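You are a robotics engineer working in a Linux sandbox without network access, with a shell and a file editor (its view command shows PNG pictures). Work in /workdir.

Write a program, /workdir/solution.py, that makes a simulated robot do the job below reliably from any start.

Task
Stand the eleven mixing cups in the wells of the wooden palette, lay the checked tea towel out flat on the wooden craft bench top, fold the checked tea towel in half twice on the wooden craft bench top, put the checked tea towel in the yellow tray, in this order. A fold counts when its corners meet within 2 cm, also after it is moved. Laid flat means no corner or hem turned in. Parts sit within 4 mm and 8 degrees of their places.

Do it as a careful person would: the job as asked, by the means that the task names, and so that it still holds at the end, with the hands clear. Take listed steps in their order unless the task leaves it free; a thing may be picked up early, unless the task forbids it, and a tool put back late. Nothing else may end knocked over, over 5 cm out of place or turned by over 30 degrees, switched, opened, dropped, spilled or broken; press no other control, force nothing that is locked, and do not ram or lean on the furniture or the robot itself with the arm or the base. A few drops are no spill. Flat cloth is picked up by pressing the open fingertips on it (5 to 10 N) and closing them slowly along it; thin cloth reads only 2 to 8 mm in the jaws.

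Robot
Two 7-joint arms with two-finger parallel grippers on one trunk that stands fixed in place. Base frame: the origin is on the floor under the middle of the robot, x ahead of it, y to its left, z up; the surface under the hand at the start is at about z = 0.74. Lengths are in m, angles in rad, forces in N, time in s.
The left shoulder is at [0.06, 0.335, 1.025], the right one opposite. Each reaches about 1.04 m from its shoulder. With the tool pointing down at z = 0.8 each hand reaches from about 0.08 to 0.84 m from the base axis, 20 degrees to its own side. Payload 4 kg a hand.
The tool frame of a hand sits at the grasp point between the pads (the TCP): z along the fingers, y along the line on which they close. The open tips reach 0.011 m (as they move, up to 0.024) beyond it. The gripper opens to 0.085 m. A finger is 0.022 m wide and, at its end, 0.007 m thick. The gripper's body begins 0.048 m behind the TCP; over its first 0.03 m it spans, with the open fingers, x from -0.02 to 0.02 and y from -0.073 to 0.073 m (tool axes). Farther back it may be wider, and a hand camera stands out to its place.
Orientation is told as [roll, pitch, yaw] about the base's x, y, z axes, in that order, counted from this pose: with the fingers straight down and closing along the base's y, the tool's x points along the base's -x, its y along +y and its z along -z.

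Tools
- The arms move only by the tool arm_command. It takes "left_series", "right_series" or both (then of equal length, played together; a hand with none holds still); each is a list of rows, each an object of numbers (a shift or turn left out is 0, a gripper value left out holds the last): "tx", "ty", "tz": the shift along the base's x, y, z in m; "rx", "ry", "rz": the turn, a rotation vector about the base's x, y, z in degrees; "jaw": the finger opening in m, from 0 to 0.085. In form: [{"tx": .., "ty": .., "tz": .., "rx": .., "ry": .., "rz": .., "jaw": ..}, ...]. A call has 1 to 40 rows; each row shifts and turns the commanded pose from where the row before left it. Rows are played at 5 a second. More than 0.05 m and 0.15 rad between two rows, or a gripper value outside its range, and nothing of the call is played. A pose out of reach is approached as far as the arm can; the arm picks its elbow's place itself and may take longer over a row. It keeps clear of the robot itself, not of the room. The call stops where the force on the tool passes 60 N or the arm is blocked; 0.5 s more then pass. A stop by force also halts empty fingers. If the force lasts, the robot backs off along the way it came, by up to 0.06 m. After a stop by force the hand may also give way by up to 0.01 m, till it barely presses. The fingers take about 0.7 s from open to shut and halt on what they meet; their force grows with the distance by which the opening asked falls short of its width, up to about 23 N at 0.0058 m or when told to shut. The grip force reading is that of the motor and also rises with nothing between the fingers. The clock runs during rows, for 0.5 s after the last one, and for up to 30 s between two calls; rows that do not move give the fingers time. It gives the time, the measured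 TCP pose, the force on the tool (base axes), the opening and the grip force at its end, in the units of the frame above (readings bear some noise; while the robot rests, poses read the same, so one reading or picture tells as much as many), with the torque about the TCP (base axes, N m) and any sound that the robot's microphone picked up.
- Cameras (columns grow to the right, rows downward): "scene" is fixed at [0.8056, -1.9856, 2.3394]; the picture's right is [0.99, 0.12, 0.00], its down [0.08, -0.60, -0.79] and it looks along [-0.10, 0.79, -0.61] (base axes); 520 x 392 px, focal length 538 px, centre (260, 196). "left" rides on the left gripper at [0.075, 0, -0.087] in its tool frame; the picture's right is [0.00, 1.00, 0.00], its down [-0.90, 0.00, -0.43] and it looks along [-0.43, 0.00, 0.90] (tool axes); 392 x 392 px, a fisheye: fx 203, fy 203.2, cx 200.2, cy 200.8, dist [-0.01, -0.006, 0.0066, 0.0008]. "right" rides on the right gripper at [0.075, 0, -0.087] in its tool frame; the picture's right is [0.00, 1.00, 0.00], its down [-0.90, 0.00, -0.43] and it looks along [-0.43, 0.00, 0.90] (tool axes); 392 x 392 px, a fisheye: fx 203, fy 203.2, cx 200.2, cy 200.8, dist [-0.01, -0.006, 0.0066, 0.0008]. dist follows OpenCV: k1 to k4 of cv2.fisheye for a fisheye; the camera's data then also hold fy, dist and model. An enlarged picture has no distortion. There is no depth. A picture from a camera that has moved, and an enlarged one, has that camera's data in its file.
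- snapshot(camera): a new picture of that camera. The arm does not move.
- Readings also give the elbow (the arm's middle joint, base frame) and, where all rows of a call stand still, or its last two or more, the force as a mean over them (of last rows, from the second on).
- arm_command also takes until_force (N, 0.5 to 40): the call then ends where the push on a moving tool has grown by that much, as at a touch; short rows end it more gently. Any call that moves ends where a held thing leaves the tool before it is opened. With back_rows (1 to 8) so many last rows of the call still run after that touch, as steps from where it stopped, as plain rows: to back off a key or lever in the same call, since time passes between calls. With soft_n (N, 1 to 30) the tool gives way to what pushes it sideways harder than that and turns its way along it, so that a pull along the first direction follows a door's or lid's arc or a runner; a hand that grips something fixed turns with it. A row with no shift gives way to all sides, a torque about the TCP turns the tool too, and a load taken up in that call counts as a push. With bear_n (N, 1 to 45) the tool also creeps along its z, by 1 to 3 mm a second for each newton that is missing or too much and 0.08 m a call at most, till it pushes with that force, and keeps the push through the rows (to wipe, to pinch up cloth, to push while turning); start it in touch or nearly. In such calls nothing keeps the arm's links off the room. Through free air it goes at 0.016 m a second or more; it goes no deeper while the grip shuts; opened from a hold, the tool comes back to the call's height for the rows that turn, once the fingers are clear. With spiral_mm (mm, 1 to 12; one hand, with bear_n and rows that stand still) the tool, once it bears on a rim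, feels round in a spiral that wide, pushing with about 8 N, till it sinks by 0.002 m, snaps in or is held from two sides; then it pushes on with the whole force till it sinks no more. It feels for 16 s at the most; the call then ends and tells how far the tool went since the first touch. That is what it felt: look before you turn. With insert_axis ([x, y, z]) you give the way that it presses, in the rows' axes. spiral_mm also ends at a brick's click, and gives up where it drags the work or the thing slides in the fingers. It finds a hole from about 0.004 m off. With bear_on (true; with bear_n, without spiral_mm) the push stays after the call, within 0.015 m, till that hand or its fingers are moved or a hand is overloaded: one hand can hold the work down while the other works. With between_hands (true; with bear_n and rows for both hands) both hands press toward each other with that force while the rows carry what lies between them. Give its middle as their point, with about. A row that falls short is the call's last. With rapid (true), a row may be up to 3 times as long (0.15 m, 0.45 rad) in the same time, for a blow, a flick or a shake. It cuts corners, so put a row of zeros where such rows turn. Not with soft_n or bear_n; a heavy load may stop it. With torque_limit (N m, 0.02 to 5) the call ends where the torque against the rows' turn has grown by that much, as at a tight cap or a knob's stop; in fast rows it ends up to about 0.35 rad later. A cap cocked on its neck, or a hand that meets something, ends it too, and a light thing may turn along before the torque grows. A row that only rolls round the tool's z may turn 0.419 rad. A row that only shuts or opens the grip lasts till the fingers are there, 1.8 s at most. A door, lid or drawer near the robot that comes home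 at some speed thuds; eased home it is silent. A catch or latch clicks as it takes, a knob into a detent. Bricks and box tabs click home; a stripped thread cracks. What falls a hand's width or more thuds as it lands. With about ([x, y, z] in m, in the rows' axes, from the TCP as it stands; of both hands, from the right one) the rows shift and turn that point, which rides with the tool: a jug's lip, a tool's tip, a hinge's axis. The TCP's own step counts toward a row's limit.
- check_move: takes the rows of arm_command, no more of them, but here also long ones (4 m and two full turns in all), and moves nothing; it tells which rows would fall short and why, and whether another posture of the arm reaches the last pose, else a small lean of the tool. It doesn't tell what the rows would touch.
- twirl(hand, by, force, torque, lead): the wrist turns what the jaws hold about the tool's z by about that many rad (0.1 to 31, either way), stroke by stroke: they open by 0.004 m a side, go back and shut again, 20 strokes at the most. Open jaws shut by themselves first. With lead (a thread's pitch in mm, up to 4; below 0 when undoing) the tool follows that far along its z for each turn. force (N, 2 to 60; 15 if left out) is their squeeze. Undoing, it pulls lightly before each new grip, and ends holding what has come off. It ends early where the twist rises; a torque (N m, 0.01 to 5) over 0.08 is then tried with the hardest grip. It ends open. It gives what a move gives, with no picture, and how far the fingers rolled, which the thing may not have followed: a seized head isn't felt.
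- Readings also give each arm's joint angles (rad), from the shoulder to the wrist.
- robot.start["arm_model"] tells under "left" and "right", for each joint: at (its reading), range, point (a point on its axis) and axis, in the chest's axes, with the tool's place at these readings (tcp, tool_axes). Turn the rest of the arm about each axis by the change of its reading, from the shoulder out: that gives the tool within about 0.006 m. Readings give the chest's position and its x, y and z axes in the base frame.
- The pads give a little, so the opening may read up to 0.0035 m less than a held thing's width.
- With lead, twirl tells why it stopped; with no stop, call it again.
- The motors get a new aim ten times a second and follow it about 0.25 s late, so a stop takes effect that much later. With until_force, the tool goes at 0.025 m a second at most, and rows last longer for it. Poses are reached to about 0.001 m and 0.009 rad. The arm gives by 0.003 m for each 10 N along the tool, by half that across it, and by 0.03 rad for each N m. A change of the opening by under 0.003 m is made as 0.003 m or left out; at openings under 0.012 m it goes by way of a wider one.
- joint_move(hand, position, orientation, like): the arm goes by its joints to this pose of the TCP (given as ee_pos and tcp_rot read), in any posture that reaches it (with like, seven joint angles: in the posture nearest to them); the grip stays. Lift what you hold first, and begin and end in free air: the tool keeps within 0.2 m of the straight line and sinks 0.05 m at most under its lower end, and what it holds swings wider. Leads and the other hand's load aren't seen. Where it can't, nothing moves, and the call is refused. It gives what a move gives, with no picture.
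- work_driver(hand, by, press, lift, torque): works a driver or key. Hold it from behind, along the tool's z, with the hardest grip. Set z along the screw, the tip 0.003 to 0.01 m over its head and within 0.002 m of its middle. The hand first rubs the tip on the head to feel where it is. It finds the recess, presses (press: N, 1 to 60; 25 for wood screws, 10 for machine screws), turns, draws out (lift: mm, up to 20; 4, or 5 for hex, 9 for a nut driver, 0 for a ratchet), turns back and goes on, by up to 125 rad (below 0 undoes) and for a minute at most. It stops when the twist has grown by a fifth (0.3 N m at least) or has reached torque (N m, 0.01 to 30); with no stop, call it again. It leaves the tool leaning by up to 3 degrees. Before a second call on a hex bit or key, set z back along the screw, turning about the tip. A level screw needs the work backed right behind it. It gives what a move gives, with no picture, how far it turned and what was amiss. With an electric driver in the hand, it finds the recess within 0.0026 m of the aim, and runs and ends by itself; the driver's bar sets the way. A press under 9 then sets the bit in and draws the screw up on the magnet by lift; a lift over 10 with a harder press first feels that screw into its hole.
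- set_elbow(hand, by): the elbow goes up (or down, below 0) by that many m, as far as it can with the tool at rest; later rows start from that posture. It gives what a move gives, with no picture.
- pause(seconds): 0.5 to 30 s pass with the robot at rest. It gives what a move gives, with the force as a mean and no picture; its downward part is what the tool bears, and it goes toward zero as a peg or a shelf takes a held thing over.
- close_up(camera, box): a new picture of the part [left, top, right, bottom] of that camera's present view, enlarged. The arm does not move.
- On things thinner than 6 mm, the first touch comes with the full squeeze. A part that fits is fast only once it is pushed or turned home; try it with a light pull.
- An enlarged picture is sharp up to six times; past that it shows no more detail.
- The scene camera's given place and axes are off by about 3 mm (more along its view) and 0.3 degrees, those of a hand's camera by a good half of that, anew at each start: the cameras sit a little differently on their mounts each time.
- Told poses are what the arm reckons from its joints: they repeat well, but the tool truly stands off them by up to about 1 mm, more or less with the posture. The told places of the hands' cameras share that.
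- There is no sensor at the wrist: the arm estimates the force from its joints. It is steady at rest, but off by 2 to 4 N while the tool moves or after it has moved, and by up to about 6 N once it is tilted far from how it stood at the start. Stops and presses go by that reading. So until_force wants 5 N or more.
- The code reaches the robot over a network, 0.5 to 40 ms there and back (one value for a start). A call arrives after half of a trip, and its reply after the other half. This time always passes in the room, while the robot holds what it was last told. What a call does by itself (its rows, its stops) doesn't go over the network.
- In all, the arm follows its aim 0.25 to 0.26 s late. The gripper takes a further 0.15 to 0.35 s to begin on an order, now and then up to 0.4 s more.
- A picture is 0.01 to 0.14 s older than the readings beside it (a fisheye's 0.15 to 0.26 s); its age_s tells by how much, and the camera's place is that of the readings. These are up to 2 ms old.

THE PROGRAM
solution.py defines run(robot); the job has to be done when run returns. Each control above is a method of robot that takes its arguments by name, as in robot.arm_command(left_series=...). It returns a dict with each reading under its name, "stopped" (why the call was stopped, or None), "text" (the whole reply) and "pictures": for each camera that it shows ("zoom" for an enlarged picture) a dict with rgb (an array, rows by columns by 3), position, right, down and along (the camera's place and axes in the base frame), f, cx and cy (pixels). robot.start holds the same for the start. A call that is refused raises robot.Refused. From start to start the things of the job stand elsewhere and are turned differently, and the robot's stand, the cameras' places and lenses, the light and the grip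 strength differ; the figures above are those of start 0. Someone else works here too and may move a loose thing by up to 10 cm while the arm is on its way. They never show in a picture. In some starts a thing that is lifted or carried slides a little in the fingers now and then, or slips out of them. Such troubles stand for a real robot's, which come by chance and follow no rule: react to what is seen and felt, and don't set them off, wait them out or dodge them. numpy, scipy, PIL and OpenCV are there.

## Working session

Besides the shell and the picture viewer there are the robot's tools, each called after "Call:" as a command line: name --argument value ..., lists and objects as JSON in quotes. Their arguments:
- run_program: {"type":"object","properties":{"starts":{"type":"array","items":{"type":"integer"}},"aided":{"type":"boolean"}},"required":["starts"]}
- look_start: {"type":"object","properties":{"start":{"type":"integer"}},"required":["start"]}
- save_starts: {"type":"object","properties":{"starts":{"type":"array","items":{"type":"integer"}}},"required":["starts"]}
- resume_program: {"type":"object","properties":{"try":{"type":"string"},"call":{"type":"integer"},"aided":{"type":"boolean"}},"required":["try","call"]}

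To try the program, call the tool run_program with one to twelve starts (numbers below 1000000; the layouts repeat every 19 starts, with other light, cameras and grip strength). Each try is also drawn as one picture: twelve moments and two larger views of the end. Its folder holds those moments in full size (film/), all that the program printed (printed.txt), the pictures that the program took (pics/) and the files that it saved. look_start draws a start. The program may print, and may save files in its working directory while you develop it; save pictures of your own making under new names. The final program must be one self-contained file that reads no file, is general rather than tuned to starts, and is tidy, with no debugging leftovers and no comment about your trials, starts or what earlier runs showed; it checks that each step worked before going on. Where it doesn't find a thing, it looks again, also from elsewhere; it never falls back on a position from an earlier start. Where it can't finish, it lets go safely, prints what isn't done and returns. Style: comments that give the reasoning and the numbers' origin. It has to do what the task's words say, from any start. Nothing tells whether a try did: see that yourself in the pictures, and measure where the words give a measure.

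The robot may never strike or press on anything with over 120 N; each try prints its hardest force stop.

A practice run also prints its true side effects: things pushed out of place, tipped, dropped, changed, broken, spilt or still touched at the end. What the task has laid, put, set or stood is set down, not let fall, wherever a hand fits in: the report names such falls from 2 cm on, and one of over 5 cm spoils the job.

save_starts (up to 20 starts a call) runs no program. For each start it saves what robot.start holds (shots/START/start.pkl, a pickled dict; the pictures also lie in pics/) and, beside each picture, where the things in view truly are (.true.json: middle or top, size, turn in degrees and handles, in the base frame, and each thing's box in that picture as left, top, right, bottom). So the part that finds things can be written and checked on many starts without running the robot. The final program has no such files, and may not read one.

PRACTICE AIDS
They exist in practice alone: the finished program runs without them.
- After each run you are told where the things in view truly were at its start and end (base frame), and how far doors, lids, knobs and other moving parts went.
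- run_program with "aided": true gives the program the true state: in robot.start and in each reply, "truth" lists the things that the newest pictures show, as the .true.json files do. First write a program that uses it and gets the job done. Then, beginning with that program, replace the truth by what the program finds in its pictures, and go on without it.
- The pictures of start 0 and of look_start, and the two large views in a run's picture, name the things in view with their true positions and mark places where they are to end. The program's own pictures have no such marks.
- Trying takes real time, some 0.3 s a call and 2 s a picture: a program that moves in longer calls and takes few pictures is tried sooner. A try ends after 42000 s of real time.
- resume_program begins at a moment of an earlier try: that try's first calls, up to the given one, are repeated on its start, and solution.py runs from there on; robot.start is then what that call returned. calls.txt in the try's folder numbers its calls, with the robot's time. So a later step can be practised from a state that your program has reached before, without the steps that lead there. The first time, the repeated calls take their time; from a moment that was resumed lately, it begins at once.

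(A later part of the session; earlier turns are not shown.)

View /workdir/view/m.jpg

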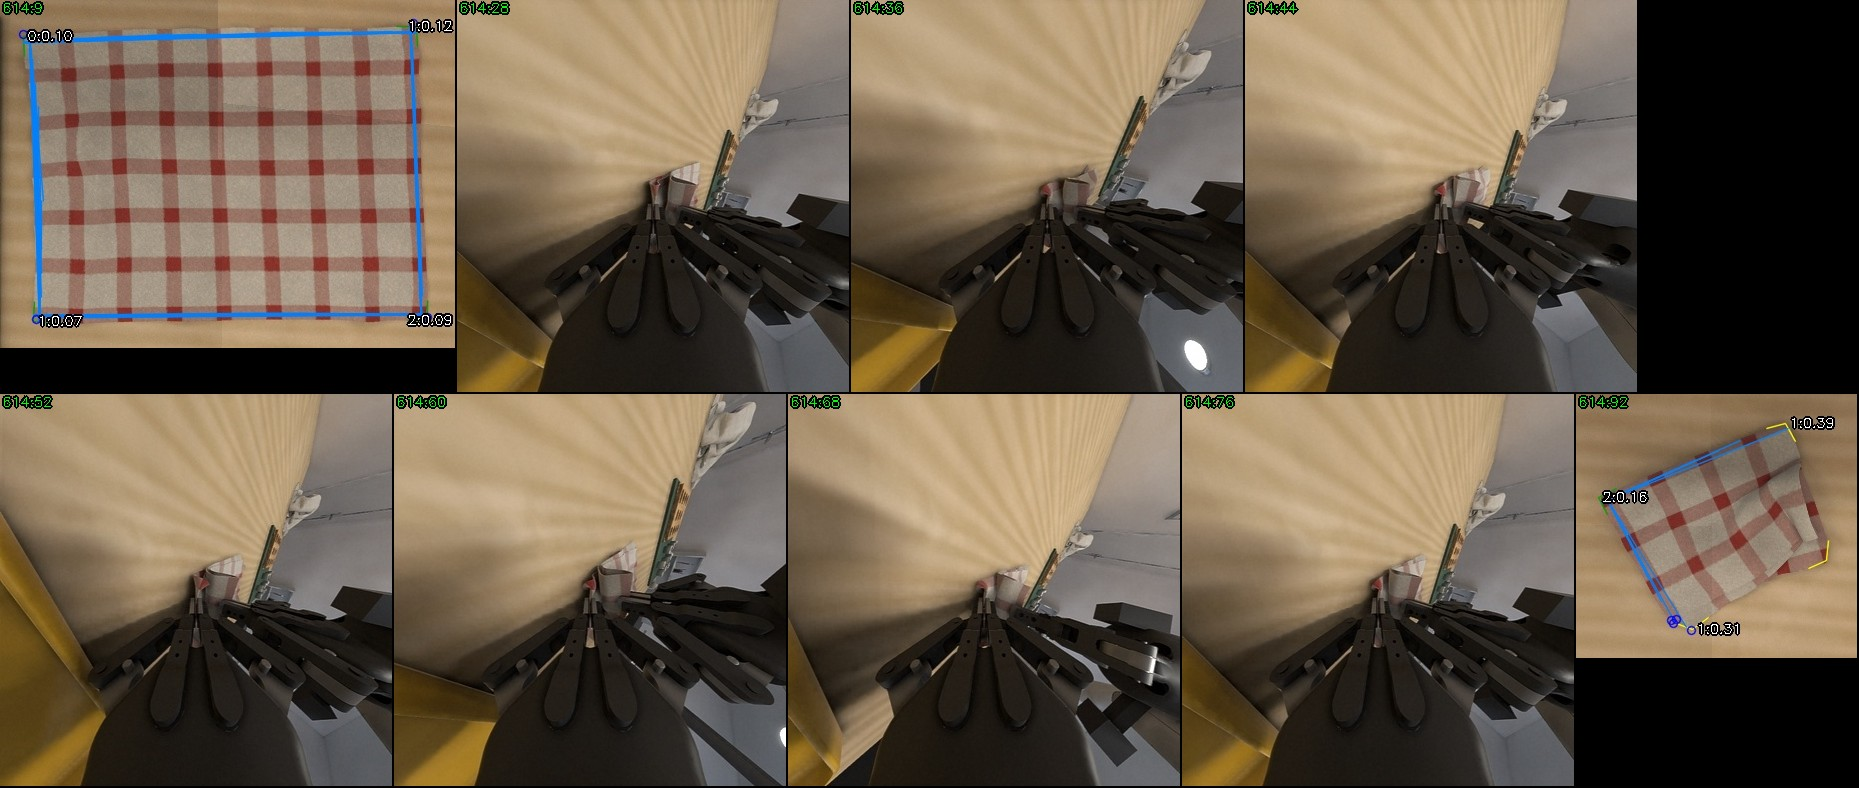

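```bash
cd /workdir
diff src_bak9/p7* src_bak10/p7*; diff src_bak9/p8* src_bak10/p8*; ls -d runs/04[0-5]*
```

```text
10a11,13
> MARGIN = 0.03         # how far the fingers reach over an edge that they hold by its faces
> RAMP_TILT = 30        # enough for cloth to lie on the lower finger, and within both arms' reach
> RAMP_OPENING = 0.025  # lets that cloth run freely through the jaws
102a106,118
>     def ramp(self, width=0.0, height=0.002, tilt=RAMP_TILT):
>         """Tilted outwards, with the tip of the lower finger this high over the grip's point."""
>         roll = Rotation.from_rotvec(tilt * np.cross(at_height(self.inward, 0), UP), degrees=True)
>         axes = roll.as_matrix() @ tool_axes(tool_pose(np.zeros(3), self.heading, self.lean))
>         corner = np.abs(axes[2, :2]) @ (FINGER_WIDTH / 2, FINGER_THICKNESS)
>         tip = 0.0, -np.sign(axes[2, 1]) * width / 2, tip_length(width)
>         return pose_of(at_height(self.point, BENCH_Z + height + corner) - axes @ tip, axes, self.heading)
> 
>     def moved(self, shift, turn=0.0, **changes):
>         along, inward = (direction(bearing(axis) + turn) for axis in (self.along, self.inward))
>         return replace(self, point=self.point + shift, along=along, inward=inward,
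>                        heading=self.heading + turn, **changes)
> 
277c293
<     def plan_ridge(self, ends, opening, way, stations):
---
>     def plan_ridge(self, ends, opening, way, stations, left_flip):
279c295,296
<         are to take it through the stations without touching each other."""
---
>         are to take it through the stations without touching each other. A hand's flip is 1 with
>         its camera towards the other hand, else -1."""
281c298
<             for order, flips in itertools.product((1, -1), itertools.product((1, -1), repeat=2)):
---
>             for order, *flips in itertools.product((1, -1), [left_flip], (1, -1)):
313,318c330,378
<     def leave(self, ridge):
<         """Open the jaws a little and draw them off forwards, so that the ridge tips over that way."""
<         self.arms.set_jaws(HANDS, 0.03)
<         self.held.clear()
<         self.arms.move({hand: [shifted(self.arms.aim[hand], *ahead * ridge.way, up)
<                                for ahead, up in ((0.04, 0.025), (0.06, 0.09))] for hand in HANDS}, step=0.015)
---
>     def leave(self, hands, way):
>         """Open the jaws a little and draw them off along a way, so that what they held tips over that way."""
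>         self.arms.set_jaws(hands, 0.03)
>         for hand in hands:
>             del self.held[hand]
>         self.arms.move({hand: [shifted(self.arms.aim[hand], *ahead * way, up)
>                                for ahead, up in ((0.04, 0.025), (0.06, 0.09))] for hand in hands}, step=0.015)
> 
>     def shut_on(self, grip, opening):
>         """On the edge that lies on the lower finger, which stays where it is. The jaws follow
>         later than the arm, so they are told a row earlier."""
>         widths = np.linspace(opening, 0, round(opening / 0.005) + 1)
>         self.arms.move({grip.hand: [grip.ramp(width) for width in widths]}, jaw=widths[1:])
>         self.arms.set_jaws([grip.hand], 0)
>         self.held[grip.hand] = grip
>         log('shut', grip.hand, self.arms.opening(grip.hand), self.arms.force(grip.hand)); hand_shot(self.arms, grip.hand, 'shut', (80, 110, 320, 310)); log_towel()  # DEV
>         self.check_hold(0.0013)
> 
>     def round_corner(self, first, last):
>         """Go from a grip on one edge to a grip on the next, with the lower finger under the cloth."""
>         path = [first.moved(share * (last.point - first.point), share * (last.heading - first.heading),
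>                             lean=first.lean + share * (last.lean - first.lean))
>                 .ramp(RAMP_OPENING, tilt=RAMP_TILT - 8 * (1 - share)) for share in np.linspace(0, 1, 5)]
>         self.arms.move({first.hand: path[0]}, jaw=RAMP_OPENING, step=0.005)
>         hand_shot(self.arms, first.hand, 'open', (80, 110, 320, 310)); log_towel('open')  # DEV
>         self.arms.move({first.hand: path[1:]})
>         hand_shot(self.arms, first.hand, 'round', (80, 110, 320, 310)); log_towel('round')  # DEV
>         self.shut_on(last, RAMP_OPENING)
> 
>     def reach_under(self, grip, holder):
>         """Take an edge that lies flat by its faces, although no finger is thin enough to slide
>         under it. The other hand, which holds the next corner, peels the cloth back along the
>         diagonal, and lays it down again once this one has a finger in its place."""
>         arms, hand = self.arms, grip.hand
>         under, down = grip.ramp(0.075), arms.aim[holder.hand]
>         diagonal = unit(grip.inward + holder.inward)
>         # As far up as along, it pulls at nothing; the bend then stands just beyond the finger.
>         peel = (grip.point - holder.point) @ diagonal + 0.008
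>         peeled = holder.moved(peel * diagonal, 45, lean=-15).ramp(height=peel, tilt=20)
>         log('peel', peel)  # DEV
>         waiting = grip.moved(-(MARGIN + 0.005) * grip.inward).ramp(0.075, 0.028, 15)
>         arms.move({hand: waiting}, jaw=0.075)
>         arms.move({holder.hand: peeled}, step=0.015)
>         hand_shot(arms, hand, 'before', (60, 90, 340, 330)); log_towel('peeled')  # DEV
>         arms.move({hand: [grip.moved(-0.015 * grip.inward).ramp(0.075, 0.018, 22), under]}, step=0.015)
>         hand_shot(arms, hand, 'under', (60, 90, 340, 330)); log_towel('under')  # DEV
>         arms.move({holder.hand: down}, step=0.015)
>         hand_shot(arms, hand, 'down', (60, 90, 340, 330)); log_towel('down')  # DEV
>         self.shut_on(grip, 0.075)
6a7
> PLEAT_HEIGHT = 0.4 * PLEAT_OPENING
216,220c217,225
< def fold(hands, ends, opening, half, end, way, tilt):
<     """Lift the towel by its centre line, so that its halves hang against each other, and lay
<     them down together, with the hands going along a way to `end`. No hem is touched, and the
<     pinched ridge becomes the fold. Returns where the towel then lies, and how far it was turned."""
<     line, hanging = np.mean(ends, axis=0), half - 0.4 * opening
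---
> def fold_once(hands, sheet):
>     """Lift the towel by the centre line across its length, so that the halves hang against each
>     other, and lay them down together: no hem is touched, and the pinched ridge becomes the fold.
>     The strip comes to lie from left to right, straight before the robot, where both arms reach
>     all of it. The left hand keeps hold of it, at the left end of the fold."""
>     inset, tilt, way = 0.04, 20, direction(0)
>     ends = np.array([sheet.find((TOWEL_LENGTH / 2, across)) for across in (inset, TOWEL_WIDTH - inset)])
>     line, hanging = ends.mean(axis=0), TOWEL_LENGTH / 2 - PLEAT_HEIGHT
>     end = np.array([max(hands.lane.edge_x + 0.025, 0.37) + hanging, 0.0])
221a227
>     log('== fold 1', round(sheet.view.box.angle), (1000 * (ends - sheet.view.box.centre) @ sheet.axes[0]).round())  # DEV
227,228c233,234
<         (end - 0.05 * way, 0.03), (end - 0.03 * way, 0.018), (end, 0.018))]
<     ridge = hands.plan_ridge(ends, opening, way, lifting + laying)
---
>         (end - 0.05 * way, 0.03), (end - 0.025 * way, 0.012), (end, 0.006))]
>     ridge = hands.plan_ridge(ends, PLEAT_OPENING, way, lifting + laying, 1)
230d235
<     for h in HANDS * (half < 0.16): hand_shot(hands.arms, h, 'pleat', (120, 130, 280, 290))  # DEV
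232d236
<     scene_shot(hands.arms, at_height(start, BENCH_Z + half / 2), 0.18); hand_shot(hands.arms, 'right', 'held', (70, 60, 330, 320))  # DEV
234,247c238,240
<     hand_shot(hands.arms, 'right', 'laid', (70, 60, 330, 320))  # DEV
<     hands.leave(ridge)
<     return end - (hanging - half / 2) * way, ridge.turn
< 
< 
< def fold_once(hands, sheet):
<     """Across its length, so that the strip is wide enough for two hands again. It comes to lie
<     from left to right, close before the robot, where both arms reach all of it."""
<     lane = hands.lane
<     ends = np.array([sheet.find((TOWEL_LENGTH / 2, across)) for across in (0.04, TOWEL_WIDTH - 0.04)])
<     end = np.array([max(lane.edge_x + 0.02, 0.35) + TOWEL_LENGTH / 2 - 0.012,
<                     max(lane.right_y + 0.035 + TOWEL_WIDTH / 2, -0.04)])
<     log('== fold 1', round(sheet.view.box.angle), (1000 * (ends - sheet.view.box.centre) @ sheet.axes[0]).round())  # DEV
<     middle, turn = fold(hands, ends, PLEAT_OPENING, TOWEL_LENGTH / 2, end, direction(0), 20)
---
>     hands.leave(["right"], way)
>     hands.held["left"] = Grip("left", hands.tip("left")[:2], direction(-90), -way, 0.0,
>                               heading=-90, lean=ridge.grips[0].lean)
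249c242
<     senses = [np.sign(direction(bearing(axis) + turn).sum()) for axis in sheet.axes]
---
>     senses = [np.sign(direction(bearing(axis) + ridge.turn).sum()) for axis in sheet.axes]
251c244
<     return strip.seen_in(hands.look(middle, 0.35, CLOTH_Z + LAYER))
---
>     return strip.seen_in(hands.look(end - (hanging - TOWEL_LENGTH / 4) * way, 0.35, CLOTH_Z + LAYER))
255,261c248,275
<     """Towards the tray. It takes a wide pinch to get hold of the lower layer too."""
<     ends = np.array([strip.find((along, TOWEL_WIDTH / 2)) for along in (0.03, TOWEL_LENGTH / 2 - 0.035)])
<     end = np.array([ends[:, 0].mean(), max(hands.lane.right_y + 0.235, -0.08)])
<     log('== fold 2', (1000 * (ends - strip.view.box.centre) @ strip.axes.T).round().tolist())  # DEV
<     middle, _ = fold(hands, ends, 0.072, TOWEL_WIDTH / 2, end, direction(90), 25)
<     packet = replace(strip, size=strip.size / (1, 2))
<     return packet.seen_in(hands.look(middle, 0.3, CLOTH_Z + 3 * LAYER))
---
>     """Carry the strip's left end over on to its right end, so that the fold faces the tray. Both
>     hands hold that end by its faces: a pinch would shift one layer against the other."""
>     view, (away, left) = strip.view, strip.axes
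>     u, v = strip.axes @ view.edge.T
>     holder = hands.held["left"]
>     places = holder.point @ away - 0.015, np.percentile(u, 10) + MARGIN + 0.003
>     # Where the layers differ a little, their outermost hems are to meet.
>     hems = [np.percentile(v[np.abs(u - place) < 0.012], [15, 85]) for place in places]
>     near = Grip("right", (places[1], hems[1][1] - MARGIN) @ strip.axes, -away, -left, 0.0,
>                 heading=bearing(away) + 180, lean=-5)
>     far = holder.moved(0.0, 90, lean=0)
>     goals = [far.point - (TOWEL_WIDTH - 2 * 0.04) * left, (places[1], hems[1][0] + MARGIN) @ strip.axes]
>     log('== fold 2', far.point, near.point, goals, hems)  # DEV
>     hands.reach_under(near, holder)
>     hands.round_corner(holder, far)
>     dump('held', pictures=[hands.eyes.snapshot(h) for h in HANDS])  # DEV
>     # On a triangular path the lifted half hangs slack, and does not pull at the other.
>     stations = ((0.1, 0.035, 30), (0.5, TOWEL_WIDTH / 2 - MARGIN + 0.008, 5), (0.9, 0.035, -8), (1.0, 0.008, -8))
>     paths = {grip.hand: [grip.moved(share * (goal - grip.point)).ramp(0.0, height, tilt)
>                          for share, height, tilt in stations] for grip, goal in zip((far, near), goals)}
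>     hands.arms.move({h: p[:2] for h, p in paths.items()}); hand_shot(hands.arms, 'right', 'top', (20, 40, 380, 330)); log_towel('top'); dump('top', pictures=[hands.eyes.snapshot(h) for h in HANDS]); hand_shot(hands.arms, 'left', 'top', (20, 40, 380, 330)); paths = {h: p[2:] for h, p in paths.items()}  # DEV
>     hands.arms.move(paths, step=0.02)
>     for h in HANDS: hand_shot(hands.arms, h, 'over', (40, 80, 360, 310))  # DEV
>     log_towel('over')  # DEV
>     hands.check_hold()
>     hands.leave(HANDS, -left)
>     packet = replace(strip, stripes=-strip.stripes, size=strip.size / (1, 2))
>     return packet.seen_in(hands.look(view.centre - TOWEL_WIDTH / 4 * left, 0.3, CLOTH_Z + 3 * LAYER))
285c299
<     ridge = hands.plan_ridge(ends, opening, way, taking + drawing)
---
>     ridge = hands.plan_ridge(ends, opening, way, taking + drawing, -1)
289c303
<     hands.leave(ridge)
---
>     hands.leave(HANDS, way)
runs/040_start658
runs/041_start654
runs/042_start654
runs/043_start654
runs/044_start654
runs/045_start654
```

```bash
cd /workdir; grep -n "def fold_again" -A60 src_bak11/p8* | head -120; grep -n "def fold_again" -A45 src_bak16/p8*; grep -v "\] look\| tips " runs/041*/log.txt | sed 's/array//g' | cut -c1-200; ls runs/041*/
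```

```text
246:def fold_again(hands, strip):
247-    """Carry the strip's left end over on to its right end, so that the fold faces the tray. Both
248-    hands hold that end by its faces: a pinch would shift one layer against the other."""
249-    def hems(place):
250-        """The strip's two ends at a place; where the layers differ, those that stick out."""
251-        u, v = strip.axes @ (strip.view.edge - place).T
252-        return np.percentile(v[np.abs(u) < 0.012], [15, 85])
253-
254-    away, left = strip.axes
255-    near = strip.view.centre + np.percentile((strip.view.edge - strip.view.centre) @ away, 10) * away
256-    ends = hems(near + 0.025 * away)
257-    log('== fold 2', near + ends[1] * left, ends)  # DEV
258-    hands.take_hem("right", near + ends[1] * left, -left, away)
259-    strip = strip.seen_in(hands.look(strip.view.centre, 0.35, CLOTH_Z + LAYER))
260-    view, (away, left) = strip.view, strip.axes
261-    far = view.centre + (np.percentile((view.edge - view.centre) @ away, 90) - 0.015) * away
262-    far += (hems(far - 0.015 * away)[0] + TOWEL_WIDTH - 0.028) * left
263-    try:
264-        hands.take_edge(Grip("left", far, -left, -away, 0.035, heading=bearing(-left)), 28, 0.0, 0.008)
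265-    except Slipped as trouble:
266-        report(trouble)
267-        hands.let_go(["left"])
268-        hands.pinch([Grip("left", far + 0.002 * away, -left, -away, 0.035, heading=bearing(-left))])
269-        hand_shot(hands.arms, 'left', 'pinch', (60, 90, 340, 330))  # DEV
270-    corner = hands.tip("right")[:2]
271-    ways = {"left": TOWEL_WIDTH - 2 * 0.028, "right": -hems(corner)[0] - 0.048}
272-    log('ways', ways, corner, far)  # DEV
273-    # On a triangular path the lifted half hangs slack, and does not pull at the other.
274-    stations = ((0.15, 0.04, 0.25, 15, 12), (0.5, 0.1, 0.5, 0, 22), (0.85, 0.05, 0.8, -4, 12), (1.0, 0.01, 1.0, -5, 0))
275-    paths = {hand: [replace(grip, point=hands.tip(hand)[:2])
276-                    .moved(0.015 * np.sin(np.pi * turned) * grip.inward - share * ways[hand] * left,
277-                           180 * SIDE[hand] * turned, lean=-SIDE[hand] * lean).ramp(0.0, height, tilt)
278-                    for share, height, turned, tilt, lean in stations] for hand, grip in hands.held.items()}
279-    hands.arms.move({h: p[:2] for h, p in paths.items()}); hand_shot(hands.arms, 'right', 'top', (20, 40, 380, 330)); log_towel('top'); dump('top', pictures=[hands.eyes.snapshot(h) for h in HANDS]); hand_shot(hands.arms, 'left', 'top', (20, 40, 380, 330)); paths = {h: p[2:] for h, p in paths.items()}  # DEV
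280-    hands.arms.move(paths, step=0.02)
281-    for h in HANDS: hand_shot(hands.arms, h, 'over', (40, 80, 360, 310))  # DEV
282-    log_towel('over')  # DEV
283-    hands.check_hold()
284-    hands.leave({'left': away, 'right': -away})
285-    packet = replace(strip, stripes=-strip.stripes, size=strip.size / (1, 2))
286-    return packet.seen_in(hands.look(view.centre - TOWEL_WIDTH / 4 * left, 0.3, CLOTH_Z + 3 * LAYER))
287-
288-
289-def put_in_tray(hands, view):
290-    """Take the folded towel by its last fold and draw it low over the rim of the tray, which
291-    stands next to it: if it hung, its inner layers could slide out. That fold is a loop 2 cm
292-    high, and tilted fingers get under it and over it, where a pinch would shift the layers."""
293-    way, extent = view.box.leftward
294-    edge, tilt, opening = view.box.centre + extent / 2 * way, 35, 0.03
295-    log('== carry')  # DEV
296-    cosine, sine = direction(tilt)
297-
298-    def wedge(depth, width, height=0.0):
299-        """The station with the upper fingertips this far in from the edge, the lower ones on the bench."""
300-        return edge - (depth - width / 2 * cosine) * way, height + (FINGER_THICKNESS + width / 2) * sine, tilt
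301-
302-    depth = dev_choice('depth3')
303-    taking = [wedge(0.012, opening, 0.06), wedge(0.012, opening),
304-              *(wedge(depth, share * opening) for share in (1.0, 0.65, 0.3))]
305-    end = hands.lane.tray.centre + (PACKET_SIZE[1] / 2 - 0.02) * way
306-    # Upright hands slacken the upper layers, which then ride on the lowest one.
268:def fold_again(hands, strip):
269-    """Take both layers of the strip's left end, which sticks out over the rim, and carry them
270-    over on to its right end. A pinch from above would shift one layer against the other."""
271-    view, (away, left), tray = strip.view, strip.axes, hands.lane.tray
272-    tilt, opening, depth, rim = 30, 0.04, 0.016, TRAY_RIM_Z - BENCH_Z
273-    hem = view.at_level([view.corner_facing(side * away, left) for side in (-1, 1)], TRAY_RIM_Z + 2 * LAYER)
274-    goal = np.array([view.corner_facing(side * away, -left) for side in (-1, 1)])
275-    overhang = (hem - tray.centre) @ tray.leftward[0] + tray.leftward[1] / 2
276-    log('== fold 2', hem, goal, 'overhang', overhang)  # DEV
277-    outward, way = (direction(bearing(ends[1] - ends[0]) + turn) for ends, turn in ((hem, 90), (goal, -90)))
278-    cosine, sine = direction(tilt)
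279-
280-    def lower_tips_at(beyond, height):
281-        """The station with the lower fingertips this far beyond the hem."""
282-        return hem.mean(axis=0) + (beyond - opening / 2 * cosine) * outward, height + opening / 2 * sine, -tilt, 0
283-
284-    beyond, low = -depth * sine, rim - depth * cosine
285-    taking = [lower_tips_at(beyond + 0.006 + 0.045 * sine, low + 0.045 * cosine), lower_tips_at(beyond + 0.006, low),
286-              lower_tips_at(beyond - 0.001, low), lower_tips_at(beyond - 0.004, low + 0.014)]
287-    start, end = taking[-1][0], goal.mean(axis=0) - (depth + 0.004) * way
288-    # On a triangular path the lifted half hangs slack, and does not pull at the other.
289-    folding = [(start + share * (end - start), height, (share - 1) * tilt, share) for share, height in (
290-        (0.1, 0.06), (0.45, 0.11), (0.85, 0.055), (1.0, 0.014))]
291-    ends = hem + 0.025 * np.outer([1, -1], unit(hem[1] - hem[0]))
292-    ridge = hands.plan_ridge(ends, opening, way, taking + folding, -1)
293-    hands.scoop(ridge, taking)
294-    hands.carry(ridge.paths(folding))
295-    hands.arms.settle(); both_shots(hands.arms, 'over')  # DEV
296-    hands.leave(way, 0.012)
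297-    packet = replace(strip, stripes=-strip.stripes, size=strip.size / (1, 2))
298-    return packet.seen_in(hands.look(goal.mean(axis=0) - TOWEL_WIDTH / 4 * way, 0.3, CLOTH_Z + 3 * LAYER))
299-
300-
301-def put_in_tray(hands, view):
302-    """Take the folded towel by its last fold and draw it low over the rim of the tray, which
303-    stands next to it: if it hung, its inner layers could slide out. That fold is a loop 2 cm
304-    high, and tilted fingers get under it and over it, where a pinch would shift the layers."""
305-    way, extent = view.box.leftward
306-    edge, tilt, opening = view.box.centre + extent / 2 * way, 35, 0.03
307-    log('== carry')  # DEV
308-    cosine, sine = direction(tilt)
309-
310-    def wedge(depth, width, height=0.0):
311-        """The station with the upper fingertips this far in from the edge, the lower ones on the bench."""
312-        return edge - (depth - width / 2 * cosine) * way, height + (FINGER_THICKNESS + width / 2) * sine, tilt
313-
[9 413s 11r]   TRUE  [[0.399, -0.301, 0.741], [0.398, 0.086, 0.741], [0.689, 0.096, 0.749], [0.692, -0.298, 0.743]] 0.97 0.749
[9 413s 11r] == fold 1 -89 [-2. -3.]
[10 413s 15r]   !! check_move  left hand would fall short: row 5 (row 5: the arm would meet the other arm; short by 0.019 m and 0.0 rad; another posture of the arm reaches the last pose)
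[11 413s 15r]   ridge [('left', ([ 0.44  , -0.1066]), 1, 10), ('right', ([ 0.6528, -0.1042]), 1, -10)]
[14 429s 106r] pinched [('left', ([ 0.44  , -0.1066]), 0.0028, ([ 0.4,  1.4, 10.1]), 0.7662), ('right', ([ 0.6528, -0.1042]), 0.004, ([-1.9,  1.5, 10.1]), 0.7655)]
[15 430s 116r]   lifted [0.0024, 0.0024]
[16 437s 179r]   TRUE carried [[0.264, 0.143, 0.774], [0.265, 0.132, 0.774], [0.279, -0.14, 0.771], [0.257, -0.132, 0.775]] 0.08 0.97
[17 442s 219r]   TRUE carried [[0.373, 0.15, 0.742], [0.373, 0.144, 0.741], [0.372, -0.152, 0.741], [0.374, -0.14, 0.746]] 0.49 0.762
[26 454s 313r] shut left 0.002 [-1.3 -1.2  1.5]
[27 454s 315r]   TRUE  [[0.361, 0.15, 0.742], [0.361, 0.143, 0.741], [0.38, -0.153, 0.741], [0.381, -0.141, 0.746]] 0.49 0.769
[34 461s 395r]   TRUE  [[0.361, 0.15, 0.742], [0.361, 0.143, 0.741], [0.38, -0.153, 0.741], [0.381, -0.141, 0.746]] 0.49 0.769
[34 461s 395r] RESULT [ 7. 13.] share 0.495 body [-3. -0.] box [4. 5.]
[34 461s 395r] True [ 1. -1.] {'left': Grip(hand='left', point=([0.5452, 0.121 ]), along=([1., 0.]), inward=([ 0., -1.]), opening=0.0, flap=0.0, heading=0, lean=0, top=0.0, travel=(0.0, 0.0))}
[34 461s 395r] == fold 2 [0.5452 0.121 ] [0.3859 0.1217] [([ 0.5594, -0.0517]), ([ 0.4062, -0.1239])] [([-0.1224,  0.0371]), ([-0.1818,  0.1146])]
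[46 477s 573r] shut right 0.0016 [16.8  0.8  4. ]
[47 477s 575r]   TRUE  [[0.34, 0.141, 0.744], [0.338, 0.136, 0.743], [0.383, -0.156, 0.741], [0.382, -0.144, 0.745]] 0.49 0.762
[49 479s 598r]   TRUE top [[0.346, -0.012, 0.832], [0.457, 0.102, 0.744], [0.383, -0.156, 0.741], [0.382, -0.144, 0.745]] 0.34 0.888
[50 481s 625r]   !! arm_command stopped in row 9 (right hand): the held thing left the tool; the commanded pose is now the measured one
[50 481s 625r] CRASH Traceback (most recent call last):
  File "solution.py", line 2329, in run
    try: experiment(setup(robot))
         ~~~~~~~~~~^^^^^^^^^^^^^^
  File "solution.py", line 2333, in experiment
    packet=fold_again(job.hands,strip); job.check_folds(packet)
  File "solution.py", line 2075, in fold_again
    hands.arms.move(paths, step=0.02)
    ~~~~~~~~~~~~~~~^^^^^^^^^^^^^^^^^^
  File "solution.py", line 279, in move
    raise (Slipped if "left the tool" in why else Trouble)(why)
<run_path>.Slipped: stopped in row 9 (right hand): the held thing left the tool; the commanded pose is now the measured one

calls.txt
d001_towel.pkl
d005_towel.pkl
film.png
log.txt
printed.txt
solution.py
v001_towel_9.jpg
v002_open_21.jpg
v003_round_23.jpg
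v004_shut_27.jpg
v005_towel_34.jpg
v006_before_37.jpg
v007_under_39.jpg
v008_down_41.jpg
v009_run_43.jpg
v010_shut_47.jpg
v011_top_49.jpg
```

```bash
cd /workdir; python3 dev/flow.py 1.0 runs/041_start654/v00[2-9]*.jpg runs/041_start654/v01*.jpg; sed -n 225,262p src_bak10/p8* | head -5; grep -n "def fold_again" -A42 src_bak13/p8* | head -70
```

```text
(1182, 1576, 3)
    end = np.array([max(hands.lane.edge_x + 0.025, 0.37) + hanging, 0.0])
    start = end - (hanging + FOLD_DRAG) * way
    log('== fold 1', round(sheet.view.box.angle), (1000 * (ends - sheet.view.box.centre) @ sheet.axes[0]).round())  # DEV
    lifting = [(line + (0.15 + 0.85 * share) * (start - line), hanging + 0.035, share * tilt, share)
               for share in np.linspace(0, 1, 5)]
246:def fold_again(hands, strip):
247-    """Carry the strip's left end over on to its right end, so that the fold faces the tray. A
248-    pinch from above would shift one layer against the other. So the inner fingers pin both, and
249-    the outer ones start on the bare bench and sweep both hems up against them."""
250-    view, (away, left) = strip.view, strip.axes
251-    u, v = strip.axes @ (view.edge - view.centre).T
252-    reach, opening = dev_choice('reach'), 0.05
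253-    pins, goals = [], []
254-    for place in np.percentile(u, [90, 10]) + [-0.03, dev_choice('inset2')]:
255-        # Where one layer sticks out at one end, it falls short at the other.
256-        right_end, left_end = np.percentile(v[np.abs(u - place) < 0.012], [15, 85])
257-        pin = min(right_end + TOWEL_WIDTH, left_end) - reach
258-        pins.append(view.centre + place * away + pin * left)
259-        goals.append(view.centre + place * away + (right_end + left_end - pin + 0.007) * left)
260-    start, end = np.mean(pins, axis=0), np.mean(goals, axis=0)
261-    log('== fold 2', pins, goals)  # DEV
262-    # On a triangular path the lifted half hangs slack, and does not pull at the other.
263-    stations = [(start + share * (end - start), height, 0, share) for share, height in (
264-        (0.15, 0.05), (0.5, 0.11), (0.85, 0.055), (1.0, 0.012))]
265-    ridge = hands.plan_ridge(pins + opening / 2 * left, opening, -left, stations, -1, dev_choice('step'))
266-    hands.pinch(ridge.grips)
267-    hands.carry(ridge, stations)
268-    both_shots(hands.arms, 'over')  # DEV
269-    hands.leave(-left, 0.0)
270-    both_shots(hands.arms, 'left')  # DEV
271-    outward = [unit(grip.point - ridge.middle) for grip in ridge.grips]
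272-    corners = [view.centre + out * (TOWEL_LENGTH / 4 - 0.01) + np.percentile(v, 5) * left for out in outward]
273-    hands.iron([replace(grip, point=corner + 0.045 * left, opening=0.0, step=0.0, travel=-0.04 * left)
274-                for grip, corner in zip(ridge.grips, corners)])
275-    packet = replace(strip, stripes=-strip.stripes, size=strip.size / (1, 2))
276-    return packet.seen_in(hands.look(view.centre - TOWEL_WIDTH / 4 * left, 0.3, CLOTH_Z + 3 * LAYER))
277-
278-
279-def put_in_tray(hands, view):
280-    """Take the folded towel by its last fold and draw it low over the rim of the tray, which
281-    stands next to it: if it hung, its inner layers could slide out. That fold is a loop 2 cm
282-    high, and tilted fingers get under it and over it, where a pinch would shift the layers."""
283-    way, extent = view.box.leftward
284-    edge, tilt, opening = view.box.centre + extent / 2 * way, 35, 0.03
285-    log('== carry')  # DEV
286-    cosine, sine = direction(tilt)
287-
288-    def wedge(depth, width, height=0.0):
```

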